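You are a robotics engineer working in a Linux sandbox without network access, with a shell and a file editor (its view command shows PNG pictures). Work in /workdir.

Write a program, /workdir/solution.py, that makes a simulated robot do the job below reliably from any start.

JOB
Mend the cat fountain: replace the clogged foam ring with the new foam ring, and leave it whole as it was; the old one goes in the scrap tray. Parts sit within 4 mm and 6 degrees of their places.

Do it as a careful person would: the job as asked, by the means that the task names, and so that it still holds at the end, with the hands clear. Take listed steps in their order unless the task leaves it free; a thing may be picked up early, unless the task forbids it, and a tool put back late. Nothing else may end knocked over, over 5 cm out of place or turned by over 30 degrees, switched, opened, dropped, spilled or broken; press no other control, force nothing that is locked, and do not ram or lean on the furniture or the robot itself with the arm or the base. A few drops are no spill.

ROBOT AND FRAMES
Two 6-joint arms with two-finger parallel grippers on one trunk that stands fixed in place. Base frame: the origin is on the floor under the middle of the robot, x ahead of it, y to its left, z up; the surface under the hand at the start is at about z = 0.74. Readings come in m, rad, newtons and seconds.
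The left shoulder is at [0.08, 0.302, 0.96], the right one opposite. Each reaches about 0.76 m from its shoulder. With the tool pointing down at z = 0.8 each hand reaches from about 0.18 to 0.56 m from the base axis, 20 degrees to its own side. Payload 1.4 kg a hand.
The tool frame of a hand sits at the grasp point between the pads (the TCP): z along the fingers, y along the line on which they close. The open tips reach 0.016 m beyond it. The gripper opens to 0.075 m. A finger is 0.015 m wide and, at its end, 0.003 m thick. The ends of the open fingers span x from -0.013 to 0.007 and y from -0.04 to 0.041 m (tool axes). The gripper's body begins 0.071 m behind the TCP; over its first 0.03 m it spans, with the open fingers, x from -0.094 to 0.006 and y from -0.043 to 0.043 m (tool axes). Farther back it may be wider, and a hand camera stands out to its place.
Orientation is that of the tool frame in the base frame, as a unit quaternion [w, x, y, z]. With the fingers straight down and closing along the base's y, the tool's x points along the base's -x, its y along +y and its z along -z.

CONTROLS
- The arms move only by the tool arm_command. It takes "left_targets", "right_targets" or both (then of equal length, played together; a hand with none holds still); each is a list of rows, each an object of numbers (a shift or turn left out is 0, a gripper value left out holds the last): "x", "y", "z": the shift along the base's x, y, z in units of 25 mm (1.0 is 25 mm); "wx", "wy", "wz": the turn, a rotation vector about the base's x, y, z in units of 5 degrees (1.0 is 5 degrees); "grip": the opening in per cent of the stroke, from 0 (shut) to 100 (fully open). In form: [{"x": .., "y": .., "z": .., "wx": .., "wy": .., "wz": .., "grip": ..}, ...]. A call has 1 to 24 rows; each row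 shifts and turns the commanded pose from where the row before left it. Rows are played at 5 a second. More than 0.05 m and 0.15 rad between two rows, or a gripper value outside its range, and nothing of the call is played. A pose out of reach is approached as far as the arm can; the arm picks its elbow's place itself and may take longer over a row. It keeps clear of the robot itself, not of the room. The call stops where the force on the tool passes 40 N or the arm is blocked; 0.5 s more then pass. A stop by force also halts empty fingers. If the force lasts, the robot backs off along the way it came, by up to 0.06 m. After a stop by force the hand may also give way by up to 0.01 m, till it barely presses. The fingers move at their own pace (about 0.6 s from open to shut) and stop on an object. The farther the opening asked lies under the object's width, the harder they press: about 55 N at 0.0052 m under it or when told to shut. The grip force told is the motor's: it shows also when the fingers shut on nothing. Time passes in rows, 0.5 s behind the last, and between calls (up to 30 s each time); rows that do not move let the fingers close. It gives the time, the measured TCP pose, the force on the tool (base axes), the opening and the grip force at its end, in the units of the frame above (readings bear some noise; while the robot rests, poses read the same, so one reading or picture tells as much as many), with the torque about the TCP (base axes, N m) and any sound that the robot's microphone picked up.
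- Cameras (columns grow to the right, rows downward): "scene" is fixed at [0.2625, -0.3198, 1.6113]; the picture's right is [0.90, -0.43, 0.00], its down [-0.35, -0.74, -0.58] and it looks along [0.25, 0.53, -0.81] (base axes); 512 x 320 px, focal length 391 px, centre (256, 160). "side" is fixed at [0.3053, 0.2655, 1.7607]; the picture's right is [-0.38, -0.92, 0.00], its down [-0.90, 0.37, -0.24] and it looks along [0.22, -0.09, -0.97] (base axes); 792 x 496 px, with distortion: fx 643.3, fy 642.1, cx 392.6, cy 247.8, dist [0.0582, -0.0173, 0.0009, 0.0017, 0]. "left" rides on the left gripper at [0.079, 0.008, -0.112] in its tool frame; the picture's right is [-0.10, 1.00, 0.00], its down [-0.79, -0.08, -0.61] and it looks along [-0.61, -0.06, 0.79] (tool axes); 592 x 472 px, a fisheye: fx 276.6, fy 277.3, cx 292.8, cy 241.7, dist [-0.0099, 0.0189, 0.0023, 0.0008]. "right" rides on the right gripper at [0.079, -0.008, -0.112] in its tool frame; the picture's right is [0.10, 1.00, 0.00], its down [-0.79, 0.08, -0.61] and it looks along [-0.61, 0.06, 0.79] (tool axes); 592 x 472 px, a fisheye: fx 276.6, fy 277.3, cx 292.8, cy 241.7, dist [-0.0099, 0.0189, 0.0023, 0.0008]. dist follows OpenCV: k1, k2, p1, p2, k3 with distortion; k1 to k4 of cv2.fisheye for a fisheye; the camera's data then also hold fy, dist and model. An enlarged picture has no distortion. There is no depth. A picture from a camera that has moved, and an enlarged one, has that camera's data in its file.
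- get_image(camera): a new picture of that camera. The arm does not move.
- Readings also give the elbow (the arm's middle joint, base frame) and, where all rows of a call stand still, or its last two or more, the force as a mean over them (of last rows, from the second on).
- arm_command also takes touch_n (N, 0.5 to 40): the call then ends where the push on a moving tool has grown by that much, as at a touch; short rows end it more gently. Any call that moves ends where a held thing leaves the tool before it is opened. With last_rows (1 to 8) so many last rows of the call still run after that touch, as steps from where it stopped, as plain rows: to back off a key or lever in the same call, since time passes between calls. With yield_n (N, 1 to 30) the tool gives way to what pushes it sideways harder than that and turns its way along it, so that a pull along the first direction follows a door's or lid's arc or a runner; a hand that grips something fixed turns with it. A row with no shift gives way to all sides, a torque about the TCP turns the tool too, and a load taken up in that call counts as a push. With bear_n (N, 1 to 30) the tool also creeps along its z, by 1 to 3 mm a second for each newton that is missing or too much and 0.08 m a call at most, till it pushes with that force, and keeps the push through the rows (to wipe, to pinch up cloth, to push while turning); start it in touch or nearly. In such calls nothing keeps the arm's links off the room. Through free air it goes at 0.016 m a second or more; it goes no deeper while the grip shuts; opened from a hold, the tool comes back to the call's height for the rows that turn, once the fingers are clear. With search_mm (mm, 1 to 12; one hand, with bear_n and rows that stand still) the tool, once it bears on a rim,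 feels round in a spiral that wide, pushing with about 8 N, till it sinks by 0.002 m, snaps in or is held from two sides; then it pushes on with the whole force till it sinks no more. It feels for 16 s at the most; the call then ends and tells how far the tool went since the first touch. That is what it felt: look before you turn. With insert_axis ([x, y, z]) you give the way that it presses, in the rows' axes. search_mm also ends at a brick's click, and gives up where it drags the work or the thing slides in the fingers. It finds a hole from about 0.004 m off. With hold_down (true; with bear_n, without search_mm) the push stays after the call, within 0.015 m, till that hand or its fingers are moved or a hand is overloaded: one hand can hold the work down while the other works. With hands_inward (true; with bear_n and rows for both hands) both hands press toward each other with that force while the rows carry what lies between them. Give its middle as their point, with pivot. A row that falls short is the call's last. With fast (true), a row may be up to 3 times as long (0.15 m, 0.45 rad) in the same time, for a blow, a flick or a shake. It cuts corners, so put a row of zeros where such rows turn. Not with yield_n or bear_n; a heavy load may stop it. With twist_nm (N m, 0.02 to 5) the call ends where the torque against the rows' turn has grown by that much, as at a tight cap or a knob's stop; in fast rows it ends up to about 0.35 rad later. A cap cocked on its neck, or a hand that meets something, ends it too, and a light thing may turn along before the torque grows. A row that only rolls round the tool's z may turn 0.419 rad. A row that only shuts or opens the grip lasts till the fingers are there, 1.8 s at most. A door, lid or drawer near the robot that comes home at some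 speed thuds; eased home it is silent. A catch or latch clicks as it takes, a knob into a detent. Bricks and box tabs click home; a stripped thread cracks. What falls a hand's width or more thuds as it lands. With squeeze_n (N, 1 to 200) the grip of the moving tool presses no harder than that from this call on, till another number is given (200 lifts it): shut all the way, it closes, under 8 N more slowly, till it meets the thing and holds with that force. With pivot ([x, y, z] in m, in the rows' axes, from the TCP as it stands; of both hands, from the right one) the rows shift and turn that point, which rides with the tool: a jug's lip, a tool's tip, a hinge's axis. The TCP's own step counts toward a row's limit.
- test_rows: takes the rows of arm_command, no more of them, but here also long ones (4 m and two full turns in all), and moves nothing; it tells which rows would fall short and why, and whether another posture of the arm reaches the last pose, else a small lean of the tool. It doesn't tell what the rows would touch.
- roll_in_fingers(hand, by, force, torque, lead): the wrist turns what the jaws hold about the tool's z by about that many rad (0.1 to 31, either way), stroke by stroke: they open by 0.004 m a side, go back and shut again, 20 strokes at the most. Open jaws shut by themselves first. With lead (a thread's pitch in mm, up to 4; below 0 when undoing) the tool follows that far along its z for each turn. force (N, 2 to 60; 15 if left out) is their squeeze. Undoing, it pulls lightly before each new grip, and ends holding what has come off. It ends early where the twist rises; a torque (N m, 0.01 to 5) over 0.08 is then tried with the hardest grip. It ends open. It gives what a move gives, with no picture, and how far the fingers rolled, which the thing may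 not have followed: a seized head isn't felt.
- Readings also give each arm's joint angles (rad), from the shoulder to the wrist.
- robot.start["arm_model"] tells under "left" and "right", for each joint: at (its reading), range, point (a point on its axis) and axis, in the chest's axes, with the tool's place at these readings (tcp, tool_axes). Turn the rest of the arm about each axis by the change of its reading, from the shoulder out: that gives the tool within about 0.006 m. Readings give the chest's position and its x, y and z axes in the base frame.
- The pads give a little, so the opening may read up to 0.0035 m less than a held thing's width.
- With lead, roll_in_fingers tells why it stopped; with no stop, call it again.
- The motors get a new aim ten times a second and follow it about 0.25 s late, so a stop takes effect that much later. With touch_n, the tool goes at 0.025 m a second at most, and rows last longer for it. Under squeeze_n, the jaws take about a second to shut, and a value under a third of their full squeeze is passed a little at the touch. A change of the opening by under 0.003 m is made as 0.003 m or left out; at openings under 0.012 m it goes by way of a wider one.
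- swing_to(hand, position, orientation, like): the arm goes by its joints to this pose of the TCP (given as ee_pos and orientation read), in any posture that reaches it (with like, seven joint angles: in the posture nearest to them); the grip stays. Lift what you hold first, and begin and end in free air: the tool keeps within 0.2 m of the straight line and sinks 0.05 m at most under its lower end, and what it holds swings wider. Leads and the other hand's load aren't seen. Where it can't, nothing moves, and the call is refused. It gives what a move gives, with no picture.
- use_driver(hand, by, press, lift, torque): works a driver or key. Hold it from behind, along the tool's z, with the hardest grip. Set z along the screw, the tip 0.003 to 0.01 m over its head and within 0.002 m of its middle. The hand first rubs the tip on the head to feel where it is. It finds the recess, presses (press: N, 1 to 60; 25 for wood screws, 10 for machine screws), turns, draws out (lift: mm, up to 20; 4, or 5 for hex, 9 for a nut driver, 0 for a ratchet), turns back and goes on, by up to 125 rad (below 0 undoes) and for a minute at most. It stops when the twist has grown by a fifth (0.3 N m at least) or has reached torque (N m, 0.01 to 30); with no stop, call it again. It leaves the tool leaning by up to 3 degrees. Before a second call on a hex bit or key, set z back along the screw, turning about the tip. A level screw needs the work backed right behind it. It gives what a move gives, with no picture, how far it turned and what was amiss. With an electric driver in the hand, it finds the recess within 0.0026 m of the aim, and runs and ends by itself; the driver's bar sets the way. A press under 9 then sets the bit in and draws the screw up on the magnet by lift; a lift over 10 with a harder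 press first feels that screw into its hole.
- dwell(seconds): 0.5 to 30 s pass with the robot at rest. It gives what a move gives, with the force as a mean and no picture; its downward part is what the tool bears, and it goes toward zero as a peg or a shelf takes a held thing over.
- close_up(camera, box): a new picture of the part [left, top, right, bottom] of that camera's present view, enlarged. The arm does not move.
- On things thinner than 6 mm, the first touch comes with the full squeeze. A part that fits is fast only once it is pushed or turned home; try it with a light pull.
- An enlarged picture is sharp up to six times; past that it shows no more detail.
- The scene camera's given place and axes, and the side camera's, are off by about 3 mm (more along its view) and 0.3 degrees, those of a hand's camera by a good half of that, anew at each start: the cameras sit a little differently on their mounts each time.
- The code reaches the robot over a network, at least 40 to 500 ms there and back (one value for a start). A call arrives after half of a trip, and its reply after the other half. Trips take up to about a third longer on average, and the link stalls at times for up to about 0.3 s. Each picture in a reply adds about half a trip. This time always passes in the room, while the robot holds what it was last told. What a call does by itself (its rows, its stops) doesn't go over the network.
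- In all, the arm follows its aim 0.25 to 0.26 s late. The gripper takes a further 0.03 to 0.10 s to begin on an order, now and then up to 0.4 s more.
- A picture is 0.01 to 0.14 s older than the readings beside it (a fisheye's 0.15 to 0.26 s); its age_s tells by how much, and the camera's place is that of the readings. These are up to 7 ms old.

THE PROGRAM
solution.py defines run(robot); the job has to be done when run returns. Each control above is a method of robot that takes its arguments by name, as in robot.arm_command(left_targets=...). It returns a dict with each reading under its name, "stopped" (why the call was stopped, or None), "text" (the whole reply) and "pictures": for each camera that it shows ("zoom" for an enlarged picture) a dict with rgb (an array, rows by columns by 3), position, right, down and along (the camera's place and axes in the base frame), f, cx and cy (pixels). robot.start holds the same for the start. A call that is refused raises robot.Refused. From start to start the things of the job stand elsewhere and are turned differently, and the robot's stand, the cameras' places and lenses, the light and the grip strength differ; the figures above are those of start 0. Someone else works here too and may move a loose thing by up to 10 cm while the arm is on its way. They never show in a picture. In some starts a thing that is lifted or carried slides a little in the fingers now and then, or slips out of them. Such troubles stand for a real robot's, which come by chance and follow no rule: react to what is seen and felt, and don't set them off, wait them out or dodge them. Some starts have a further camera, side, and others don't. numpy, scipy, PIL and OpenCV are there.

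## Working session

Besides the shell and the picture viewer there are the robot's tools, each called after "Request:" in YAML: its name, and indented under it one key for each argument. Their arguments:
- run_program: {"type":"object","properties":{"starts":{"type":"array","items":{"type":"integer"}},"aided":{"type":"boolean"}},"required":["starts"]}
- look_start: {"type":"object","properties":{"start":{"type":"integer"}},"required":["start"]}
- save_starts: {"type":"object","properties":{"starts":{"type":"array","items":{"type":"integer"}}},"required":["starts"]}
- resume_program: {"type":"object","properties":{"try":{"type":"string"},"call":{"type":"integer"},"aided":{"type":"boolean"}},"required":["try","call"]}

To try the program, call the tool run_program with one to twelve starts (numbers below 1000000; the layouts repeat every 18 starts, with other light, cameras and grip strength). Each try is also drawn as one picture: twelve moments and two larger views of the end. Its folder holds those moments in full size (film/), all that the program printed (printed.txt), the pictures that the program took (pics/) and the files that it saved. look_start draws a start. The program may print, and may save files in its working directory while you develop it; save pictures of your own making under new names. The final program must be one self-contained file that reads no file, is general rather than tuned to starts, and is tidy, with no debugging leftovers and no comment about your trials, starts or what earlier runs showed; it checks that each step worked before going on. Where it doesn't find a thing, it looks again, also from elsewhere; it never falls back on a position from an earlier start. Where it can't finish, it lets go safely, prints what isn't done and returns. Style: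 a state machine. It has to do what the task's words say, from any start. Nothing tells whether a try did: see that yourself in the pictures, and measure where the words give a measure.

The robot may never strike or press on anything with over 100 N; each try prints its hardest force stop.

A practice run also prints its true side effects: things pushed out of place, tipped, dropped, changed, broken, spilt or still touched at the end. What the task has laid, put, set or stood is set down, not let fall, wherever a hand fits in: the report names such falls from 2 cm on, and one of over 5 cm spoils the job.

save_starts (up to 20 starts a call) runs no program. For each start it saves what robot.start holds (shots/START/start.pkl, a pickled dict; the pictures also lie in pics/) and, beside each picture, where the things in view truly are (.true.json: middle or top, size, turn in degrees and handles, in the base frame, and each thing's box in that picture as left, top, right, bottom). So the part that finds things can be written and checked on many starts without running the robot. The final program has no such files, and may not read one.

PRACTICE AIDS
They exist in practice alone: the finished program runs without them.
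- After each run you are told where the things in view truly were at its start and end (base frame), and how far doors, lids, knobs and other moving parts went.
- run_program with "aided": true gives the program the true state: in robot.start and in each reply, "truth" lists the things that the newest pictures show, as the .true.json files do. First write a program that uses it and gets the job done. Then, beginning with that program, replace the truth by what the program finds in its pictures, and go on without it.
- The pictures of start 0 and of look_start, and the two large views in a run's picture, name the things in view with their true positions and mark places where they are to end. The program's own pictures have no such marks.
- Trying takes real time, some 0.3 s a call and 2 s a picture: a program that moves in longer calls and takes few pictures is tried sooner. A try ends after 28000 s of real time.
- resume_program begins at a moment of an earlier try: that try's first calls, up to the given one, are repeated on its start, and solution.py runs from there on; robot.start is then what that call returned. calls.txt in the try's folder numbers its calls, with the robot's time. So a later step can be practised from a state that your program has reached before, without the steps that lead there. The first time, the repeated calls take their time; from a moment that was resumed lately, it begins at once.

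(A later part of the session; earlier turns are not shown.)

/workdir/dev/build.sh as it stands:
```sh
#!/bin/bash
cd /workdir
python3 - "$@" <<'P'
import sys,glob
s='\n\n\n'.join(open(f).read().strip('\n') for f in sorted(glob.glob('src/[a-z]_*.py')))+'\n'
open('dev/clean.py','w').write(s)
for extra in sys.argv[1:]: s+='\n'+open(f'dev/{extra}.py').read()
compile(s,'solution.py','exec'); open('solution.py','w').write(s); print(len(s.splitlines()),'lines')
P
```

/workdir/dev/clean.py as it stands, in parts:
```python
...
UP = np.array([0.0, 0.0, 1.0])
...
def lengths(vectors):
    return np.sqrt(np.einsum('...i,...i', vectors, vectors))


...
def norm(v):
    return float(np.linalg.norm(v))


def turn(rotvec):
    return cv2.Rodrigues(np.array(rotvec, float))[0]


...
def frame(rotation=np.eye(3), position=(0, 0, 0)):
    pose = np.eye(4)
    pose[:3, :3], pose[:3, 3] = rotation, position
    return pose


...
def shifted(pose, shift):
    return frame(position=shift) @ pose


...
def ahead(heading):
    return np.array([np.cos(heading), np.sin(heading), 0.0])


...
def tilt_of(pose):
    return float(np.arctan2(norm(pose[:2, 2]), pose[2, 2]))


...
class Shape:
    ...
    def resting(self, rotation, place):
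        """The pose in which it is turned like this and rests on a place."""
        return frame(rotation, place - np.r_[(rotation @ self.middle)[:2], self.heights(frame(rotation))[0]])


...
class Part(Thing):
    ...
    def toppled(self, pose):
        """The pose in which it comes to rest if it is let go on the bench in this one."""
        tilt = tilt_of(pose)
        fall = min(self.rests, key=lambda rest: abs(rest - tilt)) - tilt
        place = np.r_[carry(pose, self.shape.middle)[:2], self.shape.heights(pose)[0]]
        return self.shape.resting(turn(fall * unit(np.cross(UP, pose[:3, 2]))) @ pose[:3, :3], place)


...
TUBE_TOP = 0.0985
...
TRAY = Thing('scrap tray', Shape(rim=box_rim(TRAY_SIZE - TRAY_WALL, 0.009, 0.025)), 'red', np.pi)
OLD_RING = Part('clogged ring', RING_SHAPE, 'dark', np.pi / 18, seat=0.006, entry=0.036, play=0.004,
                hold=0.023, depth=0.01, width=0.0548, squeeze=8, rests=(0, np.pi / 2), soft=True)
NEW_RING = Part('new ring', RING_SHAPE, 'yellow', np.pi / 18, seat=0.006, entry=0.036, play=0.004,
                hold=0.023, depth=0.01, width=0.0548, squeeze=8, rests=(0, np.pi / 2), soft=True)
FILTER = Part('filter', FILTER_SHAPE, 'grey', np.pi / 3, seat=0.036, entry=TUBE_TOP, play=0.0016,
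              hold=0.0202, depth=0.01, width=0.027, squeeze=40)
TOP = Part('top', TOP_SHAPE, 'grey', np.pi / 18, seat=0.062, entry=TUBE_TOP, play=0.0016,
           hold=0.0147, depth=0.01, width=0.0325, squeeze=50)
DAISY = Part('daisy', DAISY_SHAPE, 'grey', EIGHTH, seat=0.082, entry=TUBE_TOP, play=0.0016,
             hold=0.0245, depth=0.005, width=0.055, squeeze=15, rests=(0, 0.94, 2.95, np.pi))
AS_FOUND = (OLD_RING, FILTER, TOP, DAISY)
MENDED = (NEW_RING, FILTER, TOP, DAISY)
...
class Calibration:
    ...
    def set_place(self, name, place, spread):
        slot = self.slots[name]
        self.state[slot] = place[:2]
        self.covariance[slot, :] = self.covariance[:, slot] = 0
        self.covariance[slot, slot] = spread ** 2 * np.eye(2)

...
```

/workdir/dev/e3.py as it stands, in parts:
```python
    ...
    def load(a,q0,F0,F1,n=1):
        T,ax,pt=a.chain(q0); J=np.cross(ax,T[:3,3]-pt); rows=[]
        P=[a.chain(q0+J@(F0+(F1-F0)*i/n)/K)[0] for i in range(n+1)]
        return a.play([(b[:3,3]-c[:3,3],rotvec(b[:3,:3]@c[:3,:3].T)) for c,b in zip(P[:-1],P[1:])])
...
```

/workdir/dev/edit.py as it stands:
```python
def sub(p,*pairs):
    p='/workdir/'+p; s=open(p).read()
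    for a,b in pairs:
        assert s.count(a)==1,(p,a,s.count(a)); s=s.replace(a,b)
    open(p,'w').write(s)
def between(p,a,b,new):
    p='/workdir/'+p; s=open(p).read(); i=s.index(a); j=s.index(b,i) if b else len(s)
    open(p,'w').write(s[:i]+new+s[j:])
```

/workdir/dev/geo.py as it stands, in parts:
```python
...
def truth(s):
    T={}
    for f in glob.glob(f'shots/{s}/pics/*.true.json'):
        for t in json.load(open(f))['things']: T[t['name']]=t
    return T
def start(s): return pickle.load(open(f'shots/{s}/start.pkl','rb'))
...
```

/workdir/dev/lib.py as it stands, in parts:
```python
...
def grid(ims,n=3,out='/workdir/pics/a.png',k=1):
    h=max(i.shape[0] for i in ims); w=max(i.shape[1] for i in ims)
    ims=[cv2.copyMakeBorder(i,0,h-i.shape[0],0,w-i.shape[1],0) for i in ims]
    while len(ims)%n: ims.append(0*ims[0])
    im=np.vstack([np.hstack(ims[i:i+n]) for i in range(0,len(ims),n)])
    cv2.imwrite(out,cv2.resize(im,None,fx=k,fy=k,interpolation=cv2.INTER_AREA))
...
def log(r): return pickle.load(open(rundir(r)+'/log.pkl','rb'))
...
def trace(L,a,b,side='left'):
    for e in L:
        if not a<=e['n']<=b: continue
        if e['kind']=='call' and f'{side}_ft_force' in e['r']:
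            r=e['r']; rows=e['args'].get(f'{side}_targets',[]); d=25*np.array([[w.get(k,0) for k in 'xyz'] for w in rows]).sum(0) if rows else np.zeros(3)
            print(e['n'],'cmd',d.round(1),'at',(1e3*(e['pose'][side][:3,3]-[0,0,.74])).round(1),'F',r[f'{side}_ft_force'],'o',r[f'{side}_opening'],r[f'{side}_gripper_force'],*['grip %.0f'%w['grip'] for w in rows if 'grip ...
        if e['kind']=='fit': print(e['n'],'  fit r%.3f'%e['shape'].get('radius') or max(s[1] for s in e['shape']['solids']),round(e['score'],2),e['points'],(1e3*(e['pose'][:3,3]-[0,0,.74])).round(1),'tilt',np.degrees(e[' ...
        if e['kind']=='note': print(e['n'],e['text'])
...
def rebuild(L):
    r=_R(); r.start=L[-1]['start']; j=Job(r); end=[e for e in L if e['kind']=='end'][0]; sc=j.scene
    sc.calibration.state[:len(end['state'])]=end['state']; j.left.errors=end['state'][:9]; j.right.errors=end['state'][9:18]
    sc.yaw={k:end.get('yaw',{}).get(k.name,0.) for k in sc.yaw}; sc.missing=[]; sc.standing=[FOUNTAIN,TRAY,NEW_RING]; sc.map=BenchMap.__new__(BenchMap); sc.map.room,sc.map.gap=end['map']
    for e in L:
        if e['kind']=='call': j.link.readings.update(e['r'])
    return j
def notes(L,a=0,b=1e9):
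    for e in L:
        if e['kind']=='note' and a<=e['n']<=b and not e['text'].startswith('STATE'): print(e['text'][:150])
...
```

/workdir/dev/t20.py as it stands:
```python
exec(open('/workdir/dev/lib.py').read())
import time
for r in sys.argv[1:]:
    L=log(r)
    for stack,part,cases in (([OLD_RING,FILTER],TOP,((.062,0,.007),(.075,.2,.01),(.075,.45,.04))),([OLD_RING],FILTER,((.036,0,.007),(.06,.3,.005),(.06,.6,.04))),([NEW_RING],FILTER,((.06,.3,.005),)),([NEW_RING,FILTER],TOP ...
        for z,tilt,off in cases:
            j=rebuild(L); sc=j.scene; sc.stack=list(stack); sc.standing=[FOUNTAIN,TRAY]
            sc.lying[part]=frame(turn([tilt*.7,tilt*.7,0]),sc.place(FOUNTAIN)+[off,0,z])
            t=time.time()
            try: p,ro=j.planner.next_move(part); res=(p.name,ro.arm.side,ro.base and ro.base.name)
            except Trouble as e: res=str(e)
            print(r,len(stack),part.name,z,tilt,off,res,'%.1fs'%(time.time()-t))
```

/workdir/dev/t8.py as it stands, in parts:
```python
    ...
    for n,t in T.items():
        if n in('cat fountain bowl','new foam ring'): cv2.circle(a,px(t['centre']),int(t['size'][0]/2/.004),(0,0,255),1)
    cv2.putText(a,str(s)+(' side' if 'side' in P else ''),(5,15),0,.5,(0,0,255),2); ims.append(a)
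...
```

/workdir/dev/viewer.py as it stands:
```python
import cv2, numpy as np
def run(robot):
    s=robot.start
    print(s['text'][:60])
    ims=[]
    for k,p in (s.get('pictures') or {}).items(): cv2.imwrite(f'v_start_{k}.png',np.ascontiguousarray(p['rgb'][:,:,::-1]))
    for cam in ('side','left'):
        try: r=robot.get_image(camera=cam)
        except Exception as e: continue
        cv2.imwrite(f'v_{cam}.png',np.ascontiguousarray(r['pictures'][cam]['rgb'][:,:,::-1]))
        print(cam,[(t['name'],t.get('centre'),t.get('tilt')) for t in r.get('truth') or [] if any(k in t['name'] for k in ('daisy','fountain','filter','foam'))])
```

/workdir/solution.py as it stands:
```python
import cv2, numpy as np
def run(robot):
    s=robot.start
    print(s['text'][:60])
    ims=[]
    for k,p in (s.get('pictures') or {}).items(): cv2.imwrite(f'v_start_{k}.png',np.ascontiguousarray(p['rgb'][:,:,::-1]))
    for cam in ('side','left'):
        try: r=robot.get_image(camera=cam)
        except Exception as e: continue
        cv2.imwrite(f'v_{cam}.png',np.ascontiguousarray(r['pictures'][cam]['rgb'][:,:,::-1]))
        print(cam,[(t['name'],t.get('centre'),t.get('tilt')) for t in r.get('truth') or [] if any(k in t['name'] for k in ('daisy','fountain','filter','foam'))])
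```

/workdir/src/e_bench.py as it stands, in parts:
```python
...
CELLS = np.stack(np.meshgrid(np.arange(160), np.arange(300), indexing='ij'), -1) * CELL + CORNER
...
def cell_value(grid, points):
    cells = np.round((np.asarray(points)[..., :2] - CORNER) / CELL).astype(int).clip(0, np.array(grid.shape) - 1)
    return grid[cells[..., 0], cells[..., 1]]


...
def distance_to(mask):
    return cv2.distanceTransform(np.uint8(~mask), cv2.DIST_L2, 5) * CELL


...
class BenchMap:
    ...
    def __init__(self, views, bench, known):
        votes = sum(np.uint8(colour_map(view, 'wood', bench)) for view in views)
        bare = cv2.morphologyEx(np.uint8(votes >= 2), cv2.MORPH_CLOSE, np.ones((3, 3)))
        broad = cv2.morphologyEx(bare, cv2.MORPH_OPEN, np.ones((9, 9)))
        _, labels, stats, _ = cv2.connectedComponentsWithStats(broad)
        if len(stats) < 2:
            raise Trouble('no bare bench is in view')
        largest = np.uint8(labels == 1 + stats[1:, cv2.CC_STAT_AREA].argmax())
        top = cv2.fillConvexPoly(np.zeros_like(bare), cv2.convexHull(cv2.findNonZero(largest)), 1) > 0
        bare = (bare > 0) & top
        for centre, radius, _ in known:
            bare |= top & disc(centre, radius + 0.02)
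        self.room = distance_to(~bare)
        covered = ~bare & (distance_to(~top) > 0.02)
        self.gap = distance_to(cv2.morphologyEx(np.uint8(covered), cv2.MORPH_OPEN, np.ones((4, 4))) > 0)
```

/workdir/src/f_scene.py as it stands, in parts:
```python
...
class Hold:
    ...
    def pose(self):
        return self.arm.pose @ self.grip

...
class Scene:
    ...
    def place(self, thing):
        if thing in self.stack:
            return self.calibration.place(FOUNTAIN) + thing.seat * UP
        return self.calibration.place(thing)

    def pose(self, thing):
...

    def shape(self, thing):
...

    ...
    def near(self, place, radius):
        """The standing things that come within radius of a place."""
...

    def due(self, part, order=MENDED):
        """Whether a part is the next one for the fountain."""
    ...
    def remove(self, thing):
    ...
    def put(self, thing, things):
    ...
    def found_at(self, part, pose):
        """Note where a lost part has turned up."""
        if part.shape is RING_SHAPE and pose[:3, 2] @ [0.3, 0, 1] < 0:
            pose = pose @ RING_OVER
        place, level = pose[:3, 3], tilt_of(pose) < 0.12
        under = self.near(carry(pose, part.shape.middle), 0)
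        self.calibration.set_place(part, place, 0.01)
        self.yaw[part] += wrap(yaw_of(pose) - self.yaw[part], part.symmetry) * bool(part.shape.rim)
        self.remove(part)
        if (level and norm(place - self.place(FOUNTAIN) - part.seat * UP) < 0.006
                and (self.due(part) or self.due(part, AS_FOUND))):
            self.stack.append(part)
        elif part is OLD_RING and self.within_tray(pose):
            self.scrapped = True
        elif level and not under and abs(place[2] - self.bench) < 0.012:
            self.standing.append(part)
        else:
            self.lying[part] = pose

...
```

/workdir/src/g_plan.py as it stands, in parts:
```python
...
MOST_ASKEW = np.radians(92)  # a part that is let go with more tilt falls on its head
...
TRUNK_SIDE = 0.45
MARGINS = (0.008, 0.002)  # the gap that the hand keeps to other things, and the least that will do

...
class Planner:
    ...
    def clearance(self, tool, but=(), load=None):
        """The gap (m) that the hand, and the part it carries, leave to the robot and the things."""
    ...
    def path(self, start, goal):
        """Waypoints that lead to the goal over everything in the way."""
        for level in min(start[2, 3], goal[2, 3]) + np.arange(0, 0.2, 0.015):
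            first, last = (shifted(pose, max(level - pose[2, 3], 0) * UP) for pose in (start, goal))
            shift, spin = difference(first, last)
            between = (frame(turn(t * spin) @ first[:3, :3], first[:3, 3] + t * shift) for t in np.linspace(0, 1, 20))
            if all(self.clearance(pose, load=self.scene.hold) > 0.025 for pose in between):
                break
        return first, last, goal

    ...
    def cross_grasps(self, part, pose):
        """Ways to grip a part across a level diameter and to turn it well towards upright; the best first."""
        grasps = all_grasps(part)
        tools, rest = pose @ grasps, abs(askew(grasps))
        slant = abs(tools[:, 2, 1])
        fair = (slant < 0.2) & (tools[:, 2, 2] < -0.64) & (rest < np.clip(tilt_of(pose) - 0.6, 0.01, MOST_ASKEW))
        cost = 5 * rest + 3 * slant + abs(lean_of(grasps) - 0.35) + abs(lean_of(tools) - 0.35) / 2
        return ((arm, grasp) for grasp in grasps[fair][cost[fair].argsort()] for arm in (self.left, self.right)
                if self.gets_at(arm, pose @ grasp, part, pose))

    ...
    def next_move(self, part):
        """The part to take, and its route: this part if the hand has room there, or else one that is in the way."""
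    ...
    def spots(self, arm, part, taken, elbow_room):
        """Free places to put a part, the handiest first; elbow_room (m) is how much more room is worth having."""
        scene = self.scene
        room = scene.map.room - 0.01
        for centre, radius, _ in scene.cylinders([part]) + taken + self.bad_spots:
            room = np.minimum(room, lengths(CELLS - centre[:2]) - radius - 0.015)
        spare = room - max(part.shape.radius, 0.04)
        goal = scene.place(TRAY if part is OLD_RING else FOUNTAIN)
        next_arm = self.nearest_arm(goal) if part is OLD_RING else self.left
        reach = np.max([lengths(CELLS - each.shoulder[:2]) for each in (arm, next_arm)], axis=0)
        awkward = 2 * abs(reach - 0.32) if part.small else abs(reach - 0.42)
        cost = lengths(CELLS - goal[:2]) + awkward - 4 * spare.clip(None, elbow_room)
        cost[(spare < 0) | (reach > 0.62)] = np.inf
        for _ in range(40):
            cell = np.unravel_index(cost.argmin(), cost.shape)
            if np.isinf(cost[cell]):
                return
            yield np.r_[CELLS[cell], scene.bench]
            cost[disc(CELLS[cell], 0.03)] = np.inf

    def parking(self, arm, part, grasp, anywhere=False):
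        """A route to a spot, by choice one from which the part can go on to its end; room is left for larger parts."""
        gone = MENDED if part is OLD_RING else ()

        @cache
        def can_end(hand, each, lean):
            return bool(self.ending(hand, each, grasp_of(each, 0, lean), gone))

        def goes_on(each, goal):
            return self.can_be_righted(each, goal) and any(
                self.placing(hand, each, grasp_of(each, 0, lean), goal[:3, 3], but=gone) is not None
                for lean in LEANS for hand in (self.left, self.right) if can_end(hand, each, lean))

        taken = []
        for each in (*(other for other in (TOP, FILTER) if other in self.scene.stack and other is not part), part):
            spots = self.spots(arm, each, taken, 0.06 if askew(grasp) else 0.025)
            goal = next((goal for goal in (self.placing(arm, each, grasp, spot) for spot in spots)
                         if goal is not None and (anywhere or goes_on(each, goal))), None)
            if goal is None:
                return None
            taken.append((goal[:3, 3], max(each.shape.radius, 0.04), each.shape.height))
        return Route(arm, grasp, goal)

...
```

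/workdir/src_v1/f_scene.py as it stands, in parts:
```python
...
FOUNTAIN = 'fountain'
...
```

```bash
cd /workdir && sed -i 's/for stack,part,cases/for stk,part,cases/; s/list(stack)/list(stk)/; s/len(stack)/len(stk)/' dev/t20.py && python3 dev/t20.py 34:137; python3 -c "
exec(open('dev/lib.py').read())
im=cv2.imread('runs/039_start136/v_left.png')[110:330,160:430]
grid([im],1,k=2.5)
L=log('34:136'); notes(L,230,300); notes(L,440,500)"
```

```text
34:137 2 top 0.062 0 0.007 no way was found to move the top 4.6s
34:137 2 top 0.075 0.2 0.01 no way was found to move the top 5.8s
34:137 2 top 0.075 0.45 0.04 no way was found to move the top 1.3s
34:137 1 filter 0.036 0 0.007 ('filter', 'left', None) 0.0s
34:137 1 filter 0.06 0.3 0.005 ('filter', 'left', None) 0.2s
34:137 1 filter 0.06 0.6 0.04 no way was found to move the filter 0.5s
34:137 1 filter 0.06 0.3 0.005 ('filter', 'left', 'fountain') 0.2s
34:137 2 top 0.075 0.2 0.01 ('top', 'left', 'fountain') 0.1s
take new ring #225-245 t263 cpu1.2 left l20 [0.5414 0.1508]
fit new ring #245-279 t292 cpu2.3 
take filter #279-297 t309 cpu0.8 left l20 [0.5406 0.1516]
fit daisy #411-455 t444 cpu3.4 
  #479 stopped in row 2 (left hand): the force on the tool passed its limit at 40 N (the readings are from after the stop); the commanded pose is now 
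press  #455-483 t473 cpu0.8 
check  #483-489 t480 cpu1.4 
```

View /workdir/pics/a.png

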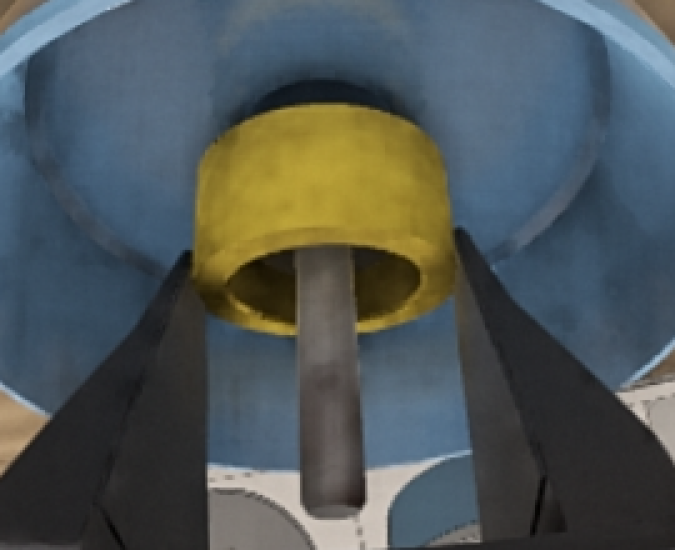

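```bash
cd /workdir && python3 -c "
exec(open('dev/lib.py').read())
L=log('34:136'); trace(L,464,482)
for r in ('34:137','34:141'):
    L=log(r); n=[e['n'] for e in L if e['kind']=='note' and 'snap' in e['text']][0]; print(r); trace(L,n-4,n+1)
" | cut -c1-150
```

```text
464 cmd [ 1.2  0.4 -3. ] at [535.3 154.  132.6] F [0.6, -0.2, -0.2] o 0.0269 0.1 
465 cmd [ 0.3 -1.  -3. ] at [536.6 152.9 131.1] F [3.2, -1.2, 1.8] o 0.0269 0.0 
466 cmd [-1.1  0.1 -3. ] at [536.1 152.9 128.4] F [1.8, -1.2, 1.3] o 0.0269 0.0 
467 cmd [-0.6  0.1 -3. ] at [536.  152.9 128.2] F [-2.3, 0.2, 2.4] o 0.0269 0.1 
468 cmd [-0.6  0.1 -3. ] at [535.6 152.2 128. ] F [3.1, -0.5, 3.6] o 0.0269 0.0 
469 cmd [-0.2  0.8 -2.9] at [535.8 152.6 127.8] F [-1.1, -0.3, 4.7] o 0.0269 0.0 
470 cmd [ 1.1 -1.2  8.4] at [536.1 152.8 128.4] F [3.3, -1.7, 2.2] o 0.0269 0.0 
471 cmd [-4.8  1.4 -7.8] at [535.7 152.3 128. ] F [2.5, -0.5, 3.8] o 0.0269 0.1 
472 cmd [-4.9  1.5 -7.6] at [535.6 153.4 127.7] F [1.8, -1.1, 5.0] o 0.0269 0.0 
473 cmd [-5.   1.5 -7.4] at [535.4 153.1 127.5] F [2.9, -0.3, 7.2] o 0.0269 0.1 
474 cmd [-5.2  1.5 -7.3] at [535.1 153.1 127.1] F [1.5, -1.3, 9.6] o 0.0269 0.0 
475 cmd [-5.3  1.6 -7.1] at [535.1 153.6 126.7] F [-0.7, 0.3, 9.7] o 0.0269 0.1 
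476 cmd [-5.4  1.6 -6.9] at [534.9 153.1 126.2] F [-0.5, 0.5, 11.8] o 0.0269 0.0 
477 cmd [-5.5  1.6 -6.8] at [534.6 153.2 125.9] F [-2.5, 1.1, 12.6] o 0.0269 0.0 
478 cmd [-5.6  1.6 -6.6] at [534.2 153.7 125.4] F [-2.5, 0.8, 15.1] o 0.0269 0.1 
479 cmd [-5.7  1.7 -6.4] at [535.8 152.3 127.4] F [1.8, -0.3, 1.2] o 0.0269 0.0 stopped in row 2 (left hand): the force on the tool passed its limit a
479   #479 stopped in row 2 (left hand): the force on the tool passed its limit at 40 N (the readings are from after the stop); the commanded pose is 
480 cmd [-0.  0.  7.] at [531.4 154.  127.8] F [-1.3, 0.1, -1.1] o 0.0269 0.0 
481 cmd [ 4.5 -1.6  6.8] at [535.3 152.3 134. ] F [-0.1, 0.1, 0.1] o 0.0269 0.0 
482 cmd [ 0.5  0.  20. ] at [536.5 152.3 149.7] F [-0.8, 1.0, -1.6] o 0.0269 0.0 
34:137
438 cmd [-5.9  2.4 -8.4] at [526.8  89.  126.3] F [-1.5, 1.1, 8.8] o 0.027 0.1 
439 cmd [-6.   2.5 -8.2] at [526.6  89.3 125.7] F [-3.3, 1.9, 11.0] o 0.027 0.1 
440 cmd [-6.2  2.6 -7.9] at [526.2  89.2 125.2] F [-2.0, 0.3, 11.9] o 0.027 0.1 
441 cmd [-6.3  2.6 -7.7] at [525.3  89.2 124.5] F [-2.6, 1.6, 14.1] o 0.027 0.2 
442 cmd [-6.4  2.7 -7.4] at [524.9  88.8 123.5] F [1.3, -1.2, 16.9] o 0.027 0.1 
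442   #442  heard: snap
443 cmd [ 47.7 -19.7  66.2] at [527.9  89.6 127.1] F [-3.9, 1.0, 0.8] o 0.027 0.0 
34:141
518 cmd [-4.5 -0.6 -7.2] at [530.3 380.5 128.6] F [1.6, 0.7, 8.9] o 0.0271 0.5 
519 cmd [-4.6 -0.6 -7. ] at [529.8 381.3 127.8] F [-5.2, -0.6, 8.9] o 0.0271 0.3 
520 cmd [-4.7 -0.6 -6.9] at [529.9 379.8 127.2] F [2.6, 0.0, 12.8] o 0.0271 0.2 
521 cmd [-4.8 -0.6 -6.8] at [529.4 379.5 126.4] F [-1.0, -0.7, 13.3] o 0.0271 0.3 
522 cmd [-4.9 -0.6 -6.6] at [529.1 379.5 125.2] F [0.5, 0.5, 15.3] o 0.0271 0.1 
522   #522  heard: snap
523 cmd [36.1  4.5 56.6] at [530.5 379.6 129.4] F [-6.5, -0.9, -0.1] o 0.0271 0.4 
```

```bash
cd /workdir && python3 - <<'E'
import sys; sys.path.insert(0,'dev')
from edit import *
sub('src/g_plan.py',
("""        \"\"\"Waypoints that lead to the goal over everything in the way.\"\"\"
        for level in min(start[2, 3], goal[2, 3]) + np.arange(0, 0.2, 0.015):
            first, last = (shifted(pose, max(level - pose[2, 3], 0) * UP) for pose in (start, goal))
""","""        \"\"\"Waypoints that lead to the goal, no higher than the things in the way call for.\"\"\"
        def clear(pose):
            return self.clearance(pose, load=self.scene.hold) > 0.025

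        rises = np.arange(0, 0.2, 0.015)
        ends = [next(filter(clear, (shifted(end, rise * UP) for rise in rises)), end) for end in (start, goal)]
        for level in min(end[2, 3] for end in ends) + rises:
            first, last = (shifted(end, max(level - end[2, 3], 0) * UP) for end in ends)
"""),
("            if all(self.clearance(pose, load=self.scene.hold) > 0.025 for pose in between):\n","            if all(map(clear, between)):\n"),
("gone = MENDED if part is OLD_RING else ()","gone = MENDED if part is OLD_RING else (part,)"),
("""        awkward = 2 * abs(reach - 0.32) if part.small else abs(reach - 0.42)
        cost = lengths(CELLS - goal[:2]) + awkward - 4 * spare.clip(None, elbow_room)
""","""        awkward = 2 * abs(reach - 0.32) if part.small else abs(reach - 0.42)
        risky = 5 * (BRINK - scene.map.inland).clip(0)
        cost = lengths(CELLS - goal[:2]) + awkward + risky - 4 * spare.clip(None, elbow_room)
"""),
("MARGINS = (0.008","BRINK = 0.13  # nearer to the bench's edge than this, a part that falls may roll off\nMARGINS = (0.008"))
sub('src/e_bench.py',
("""        self.room = distance_to(~bare)
        covered = ~bare & (distance_to(~top) > 0.02)
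""","""        self.room, self.inland = distance_to(~bare), distance_to(~top)
        covered = ~bare & (self.inland > 0.02)
"""))
sub('src/f_scene.py',
("""        if (level and norm(place - self.place(FOUNTAIN) - part.seat * UP) < 0.006
                and (self.due(part) or self.due(part, AS_FOUND))):
""","""        off = place - self.place(FOUNTAIN) - part.seat * UP
        if level and norm(off[:2]) < 0.015 and abs(off[2]) < 0.006 and (self.due(part) or self.due(part, AS_FOUND)):
"""))
sub('dev/lib.py',("sc.map.room,sc.map.gap=end['map']\n","sc.map.room,sc.map.gap=end['map']\n    sc.map.inland=distance_to(cv2.fillConvexPoly(np.zeros(sc.map.room.shape,np.uint8),cv2.convexHull(cv2.findNonZero(np.uint8(sc.map.room>0))),1)==0)\n"))
E
dev/build.sh probe; python3 dev/t20.py 34:137
cat > dev/t21.py <<'E'
exec(open('/workdir/dev/lib.py').read())
from geo import truth
BRINK=float(sys.argv[1])
for r in sys.argv[2:]:
    L=log(r); j=rebuild(L); sc=j.scene; pl=j.planner; rng=np.random.default_rng(1)
    T=truth(int(r.split(':')[1])%18)
    sc.calibration.set_place(NEW_RING,np.array(T['new foam ring']['centre']),.01)
    spots=[]
    for p in (DAISY,TOP,FILTER):
        try: g=pl.next_move(p)[1].goal[:3,3]
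        except Trouble as e: print(r,e); break
        sc.calibration.set_place(p,g,.01); sc.put(p,sc.standing); spots.append(g)
    home=spots[0]; sc.stack=list(MENDED[:3]); sc.standing=[FOUNTAIN,TRAY]; out=[]
    for k in range(16):
        while True:
            p=home+rng.uniform(.03,.1)*ahead(rng.uniform(0,7))
            if not sc.near(p,.03) and cell_value(sc.map.room,p)>.02: break
        sc.remove(DAISY); pl.bad_spots=[]; sc.lying={DAISY:DAISY.shape.resting(turn((.94,np.pi)[k%4==0]*ahead(rng.uniform(0,7))),p)}; s=''
        for step in range(5):
            try: part,rt=pl.next_move(DAISY)
            except Trouble: s+='X'; break
            s+=('r' if rt.rough else 'F' if rt.base else 'p')
            if rt.base: break
            rest=DAISY.toppled(rt.goal); sc.remove(DAISY)
            if tilt_of(rest)<.1: sc.calibration.set_place(DAISY,rest[:3,3],.01); sc.standing.append(DAISY)
            else: sc.lying[DAISY]=rest
        out.append(s)
    print(r,[(g[:2].round(2).tolist(),round(float(cell_value(sc.map.inland,g)),2)) for g in spots],'X',sum('X' in s for s in out),'r',sum('r' in s for s in out),'steps',sum(map(len,out)),flush=True)
E
R="34:137 34:136 34:141 18:0 20:3 20:5 22:12 22:13"; (python3 dev/t21.py 0 $R > /tmp/a0 2>&1 &  python3 dev/t21.py .13 $R > /tmp/a1 2>&1; wait); cat /tmp/a0 /tmp/a1
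```

```text
2119 lines
34:137 2 top 0.062 0 0.007 ('top', 'left', None) 0.1s
34:137 2 top 0.075 0.2 0.01 ('top', 'left', None) 0.1s
34:137 2 top 0.075 0.45 0.04 no way was found to move the top 1.2s
34:137 1 filter 0.036 0 0.007 ('filter', 'left', None) 0.0s
34:137 1 filter 0.06 0.3 0.005 ('filter', 'left', None) 0.2s
34:137 1 filter 0.06 0.6 0.04 no way was found to move the filter 0.5s
34:137 1 filter 0.06 0.3 0.005 ('filter', 'left', 'fountain') 0.2s
34:137 2 top 0.075 0.2 0.01 ('top', 'left', 'fountain') 0.1s
34:137 [([0.36, 0.41], 0.09), ([0.51, 0.44], 0.23), ([0.48, 0.26], 0.2)] X 0 r 0 steps 27
34:136 [([0.37, 0.22], 0.12), ([0.36, 0.09], 0.11), ([0.48, 0.33], 0.23)] X 0 r 1 steps 25
34:141 [([0.38, 0.37], 0.06), ([0.44, 0.7], 0.11), ([0.42, 0.52], 0.09)] X 0 r 8 steps 28
18:0 [([0.38, 0.32], 0.13), ([0.39, 0.19], 0.14), ([0.45, 0.45], 0.2)] X 0 r 3 steps 25
20:3 [([0.3, 0.08], 0.06), ([0.42, 0.5], 0.27), ([0.48, 0.3], 0.34)] X 0 r 6 steps 29
20:5 [([0.32, 0.19], 0.08), ([0.57, 0.14], 0.31), ([0.44, 0.48], 0.19)] X 0 r 5 steps 26
22:12 [([0.34, 0.32], 0.22), ([0.39, 0.56], 0.26), ([0.47, 0.39], 0.3)] X 0 r 1 steps 23
22:13 [([0.34, 0.46], 0.23), ([0.26, 0.24], 0.14), ([0.45, 0.28], 0.32)] X 0 r 0 steps 22
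34:137 [([0.4, 0.44], 0.13), ([0.56, 0.43], 0.29), ([0.48, 0.26], 0.21)] X 0 r 0 steps 24
34:136 [([0.38, 0.22], 0.13), ([0.36, 0.09], 0.12), ([0.48, 0.33], 0.23)] X 0 r 2 steps 24
34:141 [([0.4, 0.34], 0.07), ([0.44, 0.01], 0.11), ([0.45, 0.55], 0.13)] X 0 r 3 steps 24
18:0 [([0.38, 0.32], 0.13), ([0.39, 0.19], 0.14), ([0.45, 0.45], 0.2)] X 0 r 3 steps 25
20:3 [([0.28, 0.2], 0.14), ([0.42, 0.5], 0.27), ([0.48, 0.3], 0.34)] X 0 r 5 steps 29
20:5 [([0.34, 0.19], 0.1), ([0.57, 0.14], 0.31), ([0.44, 0.48], 0.19)] X 0 r 3 steps 23
22:12 [([0.32, 0.12], 0.13), ([0.39, 0.56], 0.26), ([0.47, 0.39], 0.3)] X 0 r 4 steps 27
22:13 [([0.34, 0.46], 0.23), ([0.26, 0.24], 0.14), ([0.45, 0.28], 0.32)] X 0 r 0 steps 21
```

```bash
cd /workdir && cat > dev/t22.py <<'E'
exec(open('/workdir/dev/lib.py').read())
import time
def lean_pose(u,tilt,point,s):
    # underside passes through point; centre is s further downhill (direction u)
    R=turn(tilt*np.cross(UP,u)); return frame(R,point+s*(R@u))
for r in sys.argv[1:]:
    L=log(r); line=r
    for stk,part in (([OLD_RING,FILTER],TOP),([OLD_RING],FILTER)):
        for name in ('tip2','tip5','out','rim'):
            if name=='rim' and part is TOP: continue
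            s=''
            for a in np.arange(8)*np.pi/4:
                j=rebuild(L); sc=j.scene; sc.stack=list(stk); sc.standing=[FOUNTAIN,TRAY]; F=sc.place(FOUNTAIN); u=ahead(a); R=part.shape.radius
                if name.startswith('tip'): P=lean_pose(u,.43,F+TUBE_TOP*UP,int(name[3])/100+(.02 if part is FILTER and name=='tip2' else 0))
                elif name=='out':
                    t=.5 if part is TOP else .65; P=lean_pose(u,t,F+.085*u+.06*UP,.06/np.sin(t)-R)
                else: P=lean_pose(-u,.3,F+.082*u+.062*UP,.02)
                sc.lying[part]=P
                try: p,ro=j.planner.next_move(part); s+=ro.arm.side[0]
                except Trouble as e: s+='X'
            line+=f' {part.name[0]}-{name}:{s}'
    print(line,flush=True)
E
(python3 dev/t22.py 34:137 34:141 18:0 > /tmp/a0 2>&1 & python3 dev/t22.py 20:3 20:5 22:12 > /tmp/a1 2>&1; wait); cat /tmp/a0 /tmp/a1
python3 - <<'E'
import sys; sys.path.insert(0,'dev')
from edit import *
sub('src/g_plan.py',
("""        fair = (slant < 0.2) & (tools[:, 2, 2] < -0.64) & (rest < np.clip(tilt_of(pose) - 0.6, 0.01, MOST_ASKEW))
""","""        fair = (tools[:, 2, 2] < -0.64) & (rest < np.clip(tilt_of(pose) - 0.6, 0.01, MOST_ASKEW))
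        fair &= slant < (0.2 if part.small else 0.75)
"""),
("Ways to grip a part across a level diameter and to turn it well towards upright; the best first.","Ways to grip a part across a diameter, by choice a level one, and to right it; the best first."))
E
dev/build.sh probe
(python3 dev/t22.py 34:137 34:141 18:0 > /tmp/a0 2>&1 & python3 dev/t22.py 20:3 20:5 22:12 > /tmp/a1 2>&1; wait); cat /tmp/a0 /tmp/a1
```

```text
34:137 t-tip2:XllllllX t-tip5:XlllllXX t-out:XXllllrX f-tip2:XlllllrX f-tip5:XlllllrX f-out:XXllllrX f-rim:llllllll
34:141 t-tip2:llllllll t-tip5:Xlllllll t-out:XXlllllX f-tip2:Xlllllll f-tip5:Xlllllll f-out:XXXllllX f-rim:llllllll
18:0 t-tip2:Xlllllll t-tip5:Xlllllll t-out:XXlllllX f-tip2:Xlllllll f-tip5:Xlllllll f-out:XXlllllX f-rim:llllllll
20:3 t-tip2:llllllrl t-tip5:llllllrl t-out:XlllllrX f-tip2:llllllrl f-tip5:llllllrl f-out:XlllllrX f-rim:llllllll
20:5 t-tip2:llllllll t-tip5:llllllll t-out:Xlllllrl f-tip2:llllllll f-tip5:llllllll f-out:Xlllllll f-rim:llllllll
22:12 t-tip2:llllllll t-tip5:llllllrl t-out:Xlllllrl f-tip2:llllllrl f-tip5:llllllrl f-out:XllllllX f-rim:llllllll
2120 lines
34:137 t-tip2:XllllllX t-tip5:XllllllX t-out:XXllllrX f-tip2:XlllllrX f-tip5:XlllllrX f-out:XXllllrX f-rim:llllllll
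34:141 t-tip2:llllllll t-tip5:Xlllllll t-out:XXlllllX f-tip2:Xlllllll f-tip5:Xlllllll f-out:XXlllllX f-rim:llllllll
18:0 t-tip2:Xlllllll t-tip5:Xlllllll t-out:XXlllllX f-tip2:Xlllllll f-tip5:Xlllllll f-out:XXlllllX f-rim:llllllll
20:3 t-tip2:llllllrl t-tip5:llllllrl t-out:Xlllllrr f-tip2:llllllrl f-tip5:llllllrl f-out:Xlllllrr f-rim:llllllll
20:5 t-tip2:llllllll t-tip5:llllllll t-out:Xlllllrl f-tip2:llllllll f-tip5:llllllll f-out:Xlllllll f-rim:llllllll
22:12 t-tip2:llllllll t-tip5:llllllrl t-out:Xlllllrl f-tip2:llllllrl f-tip5:llllllrl f-out:XllllllX f-rim:llllllll
```

```bash
cd /workdir; dev/build.sh probe
```

```text
2120 lines
```

Request:
run_program:
  starts: [142]
  aided: true

```text
start 142: the program ran to its end; ended at 459 s after 485 calls; force stops 0; side effects: none; picture: runs/040_start142/film.png
truly, at the start (base frame, m): cat fountain bowl middle [0.506, 0.28, 0.789], turned -47.0 degrees; new foam ring middle [0.308, 0.217, 0.754], turned -64.0 degrees; fountain top middle [0.506, 0.28, 0.812], turned -47.0 degrees; daisy spout middle [0.506, 0.28, 0.839], turned -47.0 degrees; scrap top [0.475, -0.01, 0.744], turned -90.0 degrees; scrap tray middle [0.475, -0.01, 0.752], turned -90.0 degrees; label middle [0.429, -0.2, 0.815], turned -90.0 degrees; label feeder middle [0.466, -0.2, 0.777], turned -90.0 degrees
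truly, at the end (base frame, m): cat fountain bowl middle [0.506, 0.28, 0.789], turned -47.0 degrees; new foam ring middle [0.505, 0.28, 0.76], turned -19.0 degrees; carbon filter middle [0.505, 0.279, 0.787], turned -48.0 degrees; fountain top middle [0.505, 0.28, 0.812], turned -47.0 degrees; daisy spout middle [0.506, 0.28, 0.839], turned -47.0 degrees; clogged foam ring middle [0.481, -0.016, 0.758], turned -81.0 degrees; scrap top [0.475, -0.01, 0.744], turned -90.0 degrees; mailer left front ear middle [0.293, -0.437, 0.741], turned to -0.0 degrees (shut 90.0, open 0.0); mailer left inner wall middle [0.39, -0.346, 0.741], turned to 0.0 degrees (shut 90.0, open 0.0); mailer left wall top middle [0.39, -0.385, 0.741], turned to -0.0 degrees (shut 90.0, open 0.0); mailer left outer wall middle [0.39, -0.425, 0.741], turned to 0.0 degrees (shut 90.0, open 0.0); label middle [0.429, -0.2, 0.815], turned -90.0 degrees; mailer front wall middle [0.292, -0.56, 0.741], turned to 0.0 degrees (shut 90.0, open 0.0); mailer middle [0.39, -0.56, 0.741], turned -90.0 degrees; label feeder middle [0.466, -0.2, 0.777], turned -90.0 degrees; mailer left back ear middle [0.487, -0.437, 0.741], turned to 0.0 degrees (shut 90.0, open 0.0)
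truly, parts that move: mailer left front ear turns from 90 (shut) to 0 (open) degrees: -0 at the start, -0 to -0 on the way, -0 at the end; mailer left inner wall turns from 90 (shut) to 0 (open) degrees: 0 at the start, 0 to 0 on the way, 0 at the end; mailer left wall top turns from 90 (shut) to 0 (open) degrees: -0 at the start, -0 to -0 on the way, -0 at the end; mailer left outer wall turns from 90 (shut) to 0 (open) degrees: 0 at the start, 0 to 0 on the way, 0 at the end; mailer front wall turns from 90 (shut) to 0 (open) degrees: 0 at the start, 0 to 0 on the way, 0 at the end; mailer left back ear turns from 90 (shut) to 0 (open) degrees: 0 at the start, 0 to 0 on the way, 0 at the end; mailer right front ear turns from 90 (shut) to 0 (open) degrees: -0 at the start, -0 to -0 on the way, -0 at the end; mailer back wall turns from 90 (shut) to 0 (open) degrees: -0 at the start, -0 to -0 on the way, -0 at the end
#221 take new ring TROUBLE the new ring is not found
The fountain is mended and the clogged ring is in the scrap tray.
```

```bash
cd /workdir && python3 -c "
import json,glob
f=sorted(glob.glob('shots/0/pics/*.true.json'))[-1]
d=json.load(open(f)); d=d if isinstance(d,list) else d.get('things',d)
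for t in d:
    if any(k in str(t.get('name')) for k in ('goal','foam','daisy')): print(t)
"; dev/build.sh probe drop
```

```text
{'name': 'new foam ring', 'centre': [0.422, 0.055, 0.754], 'size': [0.058, 0.058, 0.028], 'yaw': 4.0, 'tilt': 0, 'foot_top_z': [0.74, 0.768], 'box': [467, 264, 507, 303]}
{'name': 'daisy spout', 'centre': [0.553, 0.295, 0.839], 'size': [0.057, 0.057, 0.033], 'yaw': -77.0, 'tilt': 0, 'foot_top_z': [0.822, 0.855], 'box': [289, 234, 328, 272]}
2140 lines
```

Request:
run_program:
  starts: [143,144,145]
  aided: true

```text
start 143: the program ran to its end; ended at 3368 s after 1473 calls; force stops 0; side effects: cf foam old was dropped, not set down; picture: runs/041_start143/film.png
truly, at the start (base frame, m): cat fountain bowl middle [0.551, 0.154, 0.789], turned -42.0 degrees; new foam ring middle [0.337, -0.013, 0.754], turned -10.0 degrees; fountain top middle [0.551, 0.154, 0.812], turned -42.0 degrees; daisy spout middle [0.551, 0.154, 0.839], turned -42.0 degrees; scrap top [0.497, -0.097, 0.744], turned -109.0 degrees; scrap tray middle [0.497, -0.097, 0.752], turned -109.0 degrees; label middle [0.479, -0.4, 0.815], turned -90.0 degrees
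truly, at the end (base frame, m): cat fountain bowl middle [0.551, 0.153, 0.789], turned -42.0 degrees; fountain top middle [0.551, 0.153, 0.812], turned -42.0 degrees; daisy spout middle [0.5, 0.182, 0.823], turned -34.0 degrees; clogged foam ring middle [0.551, 0.014, 0.754], turned -67.0 degrees; scrap top [0.497, -0.097, 0.744], turned -109.0 degrees; label middle [0.479, -0.4, 0.815], turned -90.0 degrees; label feeder middle [0.516, -0.4, 0.777], turned -90.0 degrees; mailer left inner wall middle [0.44, -0.546, 0.741], turned to 0.0 degrees (shut 90.0, open 0.0); mailer left front ear middle [0.343, -0.637, 0.741], turned to -0.0 degrees (shut 90.0, open 0.0); mailer left wall top middle [0.44, -0.585, 0.741], turned to -0.0 degrees (shut 90.0, open 0.0); mailer left outer wall middle [0.44, -0.625, 0.741], turned to 0.0 degrees (shut 90.0, open 0.0); rain roof middle [0.465, 0.61, 0.758], turned 0.0 degrees; eye nut middle [0.356, 0.69, 0.761], turned 0.0 degrees
truly, parts that move: mailer left inner wall turns from 90 (shut) to 0 (open) degrees: 0 at the start, 0 to 0 on the way, 0 at the end; mailer left front ear turns from 90 (shut) to 0 (open) degrees: -0 at the start, -0 to -0 on the way, -0 at the end; mailer left wall top turns from 90 (shut) to 0 (open) degrees: -0 at the start, -0 to -0 on the way, -0 at the end; mailer left outer wall turns from 90 (shut) to 0 (open) degrees: 0 at the start, 0 to 0 on the way, 0 at the end; mailer front wall turns from 90 (shut) to 0 (open) degrees: 0 at the start, 0 to 0 on the way, 0 at the end; mailer left back ear turns from 90 (shut) to 0 (open) degrees: 0 at the start, 0 to 0 on the way, 0 at the end
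#295 fit new ring TROUBLE  1 (left hand): the held thing left the tool; the commanded 
#544 take daisy TROUBLE the daisy is not found
#589 take daisy TROUBLE the fingers did not close on the daisy
#634 take daisy TROUBLE the daisy is not found
#677 take daisy TROUBLE the fingers did not close on the daisy
#724 take daisy TROUBLE the daisy is not found
#764 take daisy TROUBLE the daisy is not found
#804 take daisy TROUBLE the daisy is not found
#844 take daisy TROUBLE the fingers did not close on the daisy
Given up, because the daisy is not found. Not done: fit the daisy, press the daisy home, scrap the clogged ring.

start 144: the program ran to its end; ended at 2682 s after 1481 calls; force stops 0; side effects: cf foam old was dropped, not set down; picture: runs/041_start144/film.png
truly, at the start (base frame, m): cat fountain bowl middle [0.553, 0.295, 0.789], turned -77.0 degrees; new foam ring middle [0.422, 0.055, 0.754], turned 4.0 degrees; fountain top middle [0.553, 0.295, 0.812], turned -77.0 degrees; daisy spout middle [0.553, 0.295, 0.839], turned -77.0 degrees; scrap top [0.525, -0.06, 0.744], turned -90.0 degrees; scrap tray middle [0.525, -0.06, 0.752], turned -90.0 degrees; label middle [0.479, -0.25, 0.815], turned -90.0 degrees; label feeder middle [0.516, -0.25, 0.777], turned -90.0 degrees
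truly, at the end (base frame, m): cat fountain bowl middle [0.552, 0.294, 0.789], turned -77.0 degrees; new foam ring middle [0.551, 0.295, 0.76], turned 53.0 degrees; carbon filter middle [0.605, 0.328, 0.804], turned -44.0 degrees; fountain top middle [0.395, 0.182, 0.75], turned -87.0 degrees; daisy spout middle [0.385, 0.318, 0.756], turned -64.0 degrees; clogged foam ring middle [0.548, 0.035, 0.754], turned -104.0 degrees; scrap top [0.525, -0.06, 0.744], turned -90.0 degrees; mailer left front ear middle [0.343, -0.487, 0.741], turned to -0.0 degrees (shut 90.0, open 0.0); label middle [0.479, -0.25, 0.815], turned -90.0 degrees; mailer left inner wall middle [0.44, -0.396, 0.741], turned to 0.0 degrees (shut 90.0, open 0.0); mailer left wall top middle [0.44, -0.435, 0.741], turned to -0.0 degrees (shut 90.0, open 0.0); mailer left outer wall middle [0.44, -0.475, 0.741], turned to 0.0 degrees (shut 90.0, open 0.0); mailer front wall middle [0.342, -0.61, 0.741], turned to 0.0 degrees (shut 90.0, open 0.0); label feeder middle [0.516, -0.25, 0.777], turned -90.0 degrees; mailer middle [0.44, -0.61, 0.741], turned -90.0 degrees; mailer left back ear middle [0.537, -0.487, 0.741], turned to 0.0 degrees (shut 90.0, open 0.0)
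truly, parts that move: mailer left front ear turns from 90 (shut) to 0 (open) degrees: -0 at the start, -0 to -0 on the way, -0 at the end; mailer left inner wall turns from 90 (shut) to 0 (open) degrees: 0 at the start, 0 to 0 on the way, 0 at the end; mailer left wall top turns from 90 (shut) to 0 (open) degrees: -0 at the start, -0 to -0 on the way, -0 at the end; mailer left outer wall turns from 90 (shut) to 0 (open) degrees: 0 at the start, 0 to 0 on the way, 0 at the end; mailer front wall turns from 90 (shut) to 0 (open) degrees: 0 at the start, 0 to 0 on the way, 0 at the end; mailer left back ear turns from 90 (shut) to 0 (open) degrees: 0 at the start, 0 to 0 on the way, 0 at the end; mailer right front ear turns from 90 (shut) to 0 (open) degrees: -0 at the start, -0 to -0 on the way, -0 at the end; mailer back wall turns from 90 (shut) to 0 (open) degrees: -0 at the start, -0 to -0 on the way, -0 at the end
#370 take filter TROUBLE the fingers did not close on the filter
#418 take filter TROUBLE the fingers did not close on the filter
#464 take filter TROUBLE the fingers did not close on the filter
#508 take filter TROUBLE the fingers did not close on the filter
#557 take filter TROUBLE the fingers did not close on the filter
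#600 take filter TROUBLE the fingers did not close on the filter
#647 take filter TROUBLE the fingers did not close on the filter
#691 take filter TROUBLE the fingers did not close on the filter
#738 take filter TROUBLE the fingers did not close on the filter
#783 take filter TROUBLE the fingers did not close on the filter
Given up, because the fingers did not close on the filter. Not done: fit the filter, fit the top, fit the daisy, press the daisy home, scrap the clogged ring.

start 145: the program ran to its end; ended at 935 s after 824 calls; force stops 0; side effects: none; picture: runs/041_start145/film.png
truly, at the start (base frame, m): cat fountain bowl middle [0.511, 0.243, 0.789], turned -127.0 degrees; new foam ring middle [0.325, 0.233, 0.754], turned 23.0 degrees; fountain top middle [0.511, 0.243, 0.812], turned -127.0 degrees; daisy spout middle [0.511, 0.243, 0.839], turned -127.0 degrees; scrap top [0.404, 0.019, 0.744], turned -177.0 degrees; scrap tray middle [0.404, 0.019, 0.752], turned -177.0 degrees; label middle [0.479, -0.25, 0.815], turned -90.0 degrees; label feeder middle [0.516, -0.25, 0.777], turned -90.0 degrees
truly, at the end (base frame, m): cat fountain bowl middle [0.511, 0.242, 0.789], turned -127.0 degrees; new foam ring middle [0.511, 0.243, 0.76], turned 142.0 degrees; carbon filter middle [0.512, 0.242, 0.787], turned -125.0 degrees; fountain top middle [0.51, 0.242, 0.812], turned -98.0 degrees; daisy spout middle [0.511, 0.242, 0.839], turned -37.0 degrees; clogged foam ring middle [0.406, 0.016, 0.758], turned -56.0 degrees; scrap top [0.404, 0.019, 0.744], turned -177.0 degrees; mailer left front ear middle [0.343, -0.487, 0.741], turned to -0.0 degrees (shut 90.0, open 0.0); label middle [0.479, -0.25, 0.815], turned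 -90.0 degrees; mailer left inner wall middle [0.44, -0.396, 0.741], turned to 0.0 degrees (shut 90.0, open 0.0); mailer left wall top middle [0.44, -0.435, 0.741], turned to -0.0 degrees (shut 90.0, open 0.0); mailer left outer wall middle [0.44, -0.475, 0.741], turned to 0.0 degrees (shut 90.0, open 0.0); mailer front wall middle [0.342, -0.61, 0.741], turned to 0.0 degrees (shut 90.0, open 0.0); label feeder middle [0.516, -0.25, 0.777], turned -90.0 degrees; mailer middle [0.44, -0.61, 0.741], turned -90.0 degrees; mailer left back ear middle [0.537, -0.487, 0.741], turned to 0.0 degrees (shut 90.0, open 0.0)
truly, parts that move: mailer left front ear turns from 90 (shut) to 0 (open) degrees: -0 at the start, -0 to -0 on the way, -0 at the end; mailer left inner wall turns from 90 (shut) to 0 (open) degrees: 0 at the start, 0 to 0 on the way, 0 at the end; mailer left wall top turns from 90 (shut) to 0 (open) degrees: -0 at the start, -0 to -0 on the way, -0 at the end; mailer left outer wall turns from 90 (shut) to 0 (open) degrees: 0 at the start, 0 to 0 on the way, 0 at the end; mailer front wall turns from 90 (shut) to 0 (open) degrees: 0 at the start, 0 to 0 on the way, 0 at the end; mailer left back ear turns from 90 (shut) to 0 (open) degrees: 0 at the start, 0 to 0 on the way, 0 at the end; mailer right front ear turns from 90 (shut) to 0 (open) degrees: -0 at the start, -0 to -0 on the way, -0 at the end; mailer back wall turns from 90 (shut) to 0 (open) degrees: -0 at the start, -0 to -0 on the way, -0 at the end
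The fountain is mended and the clogged ring is in the scrap tray.
```

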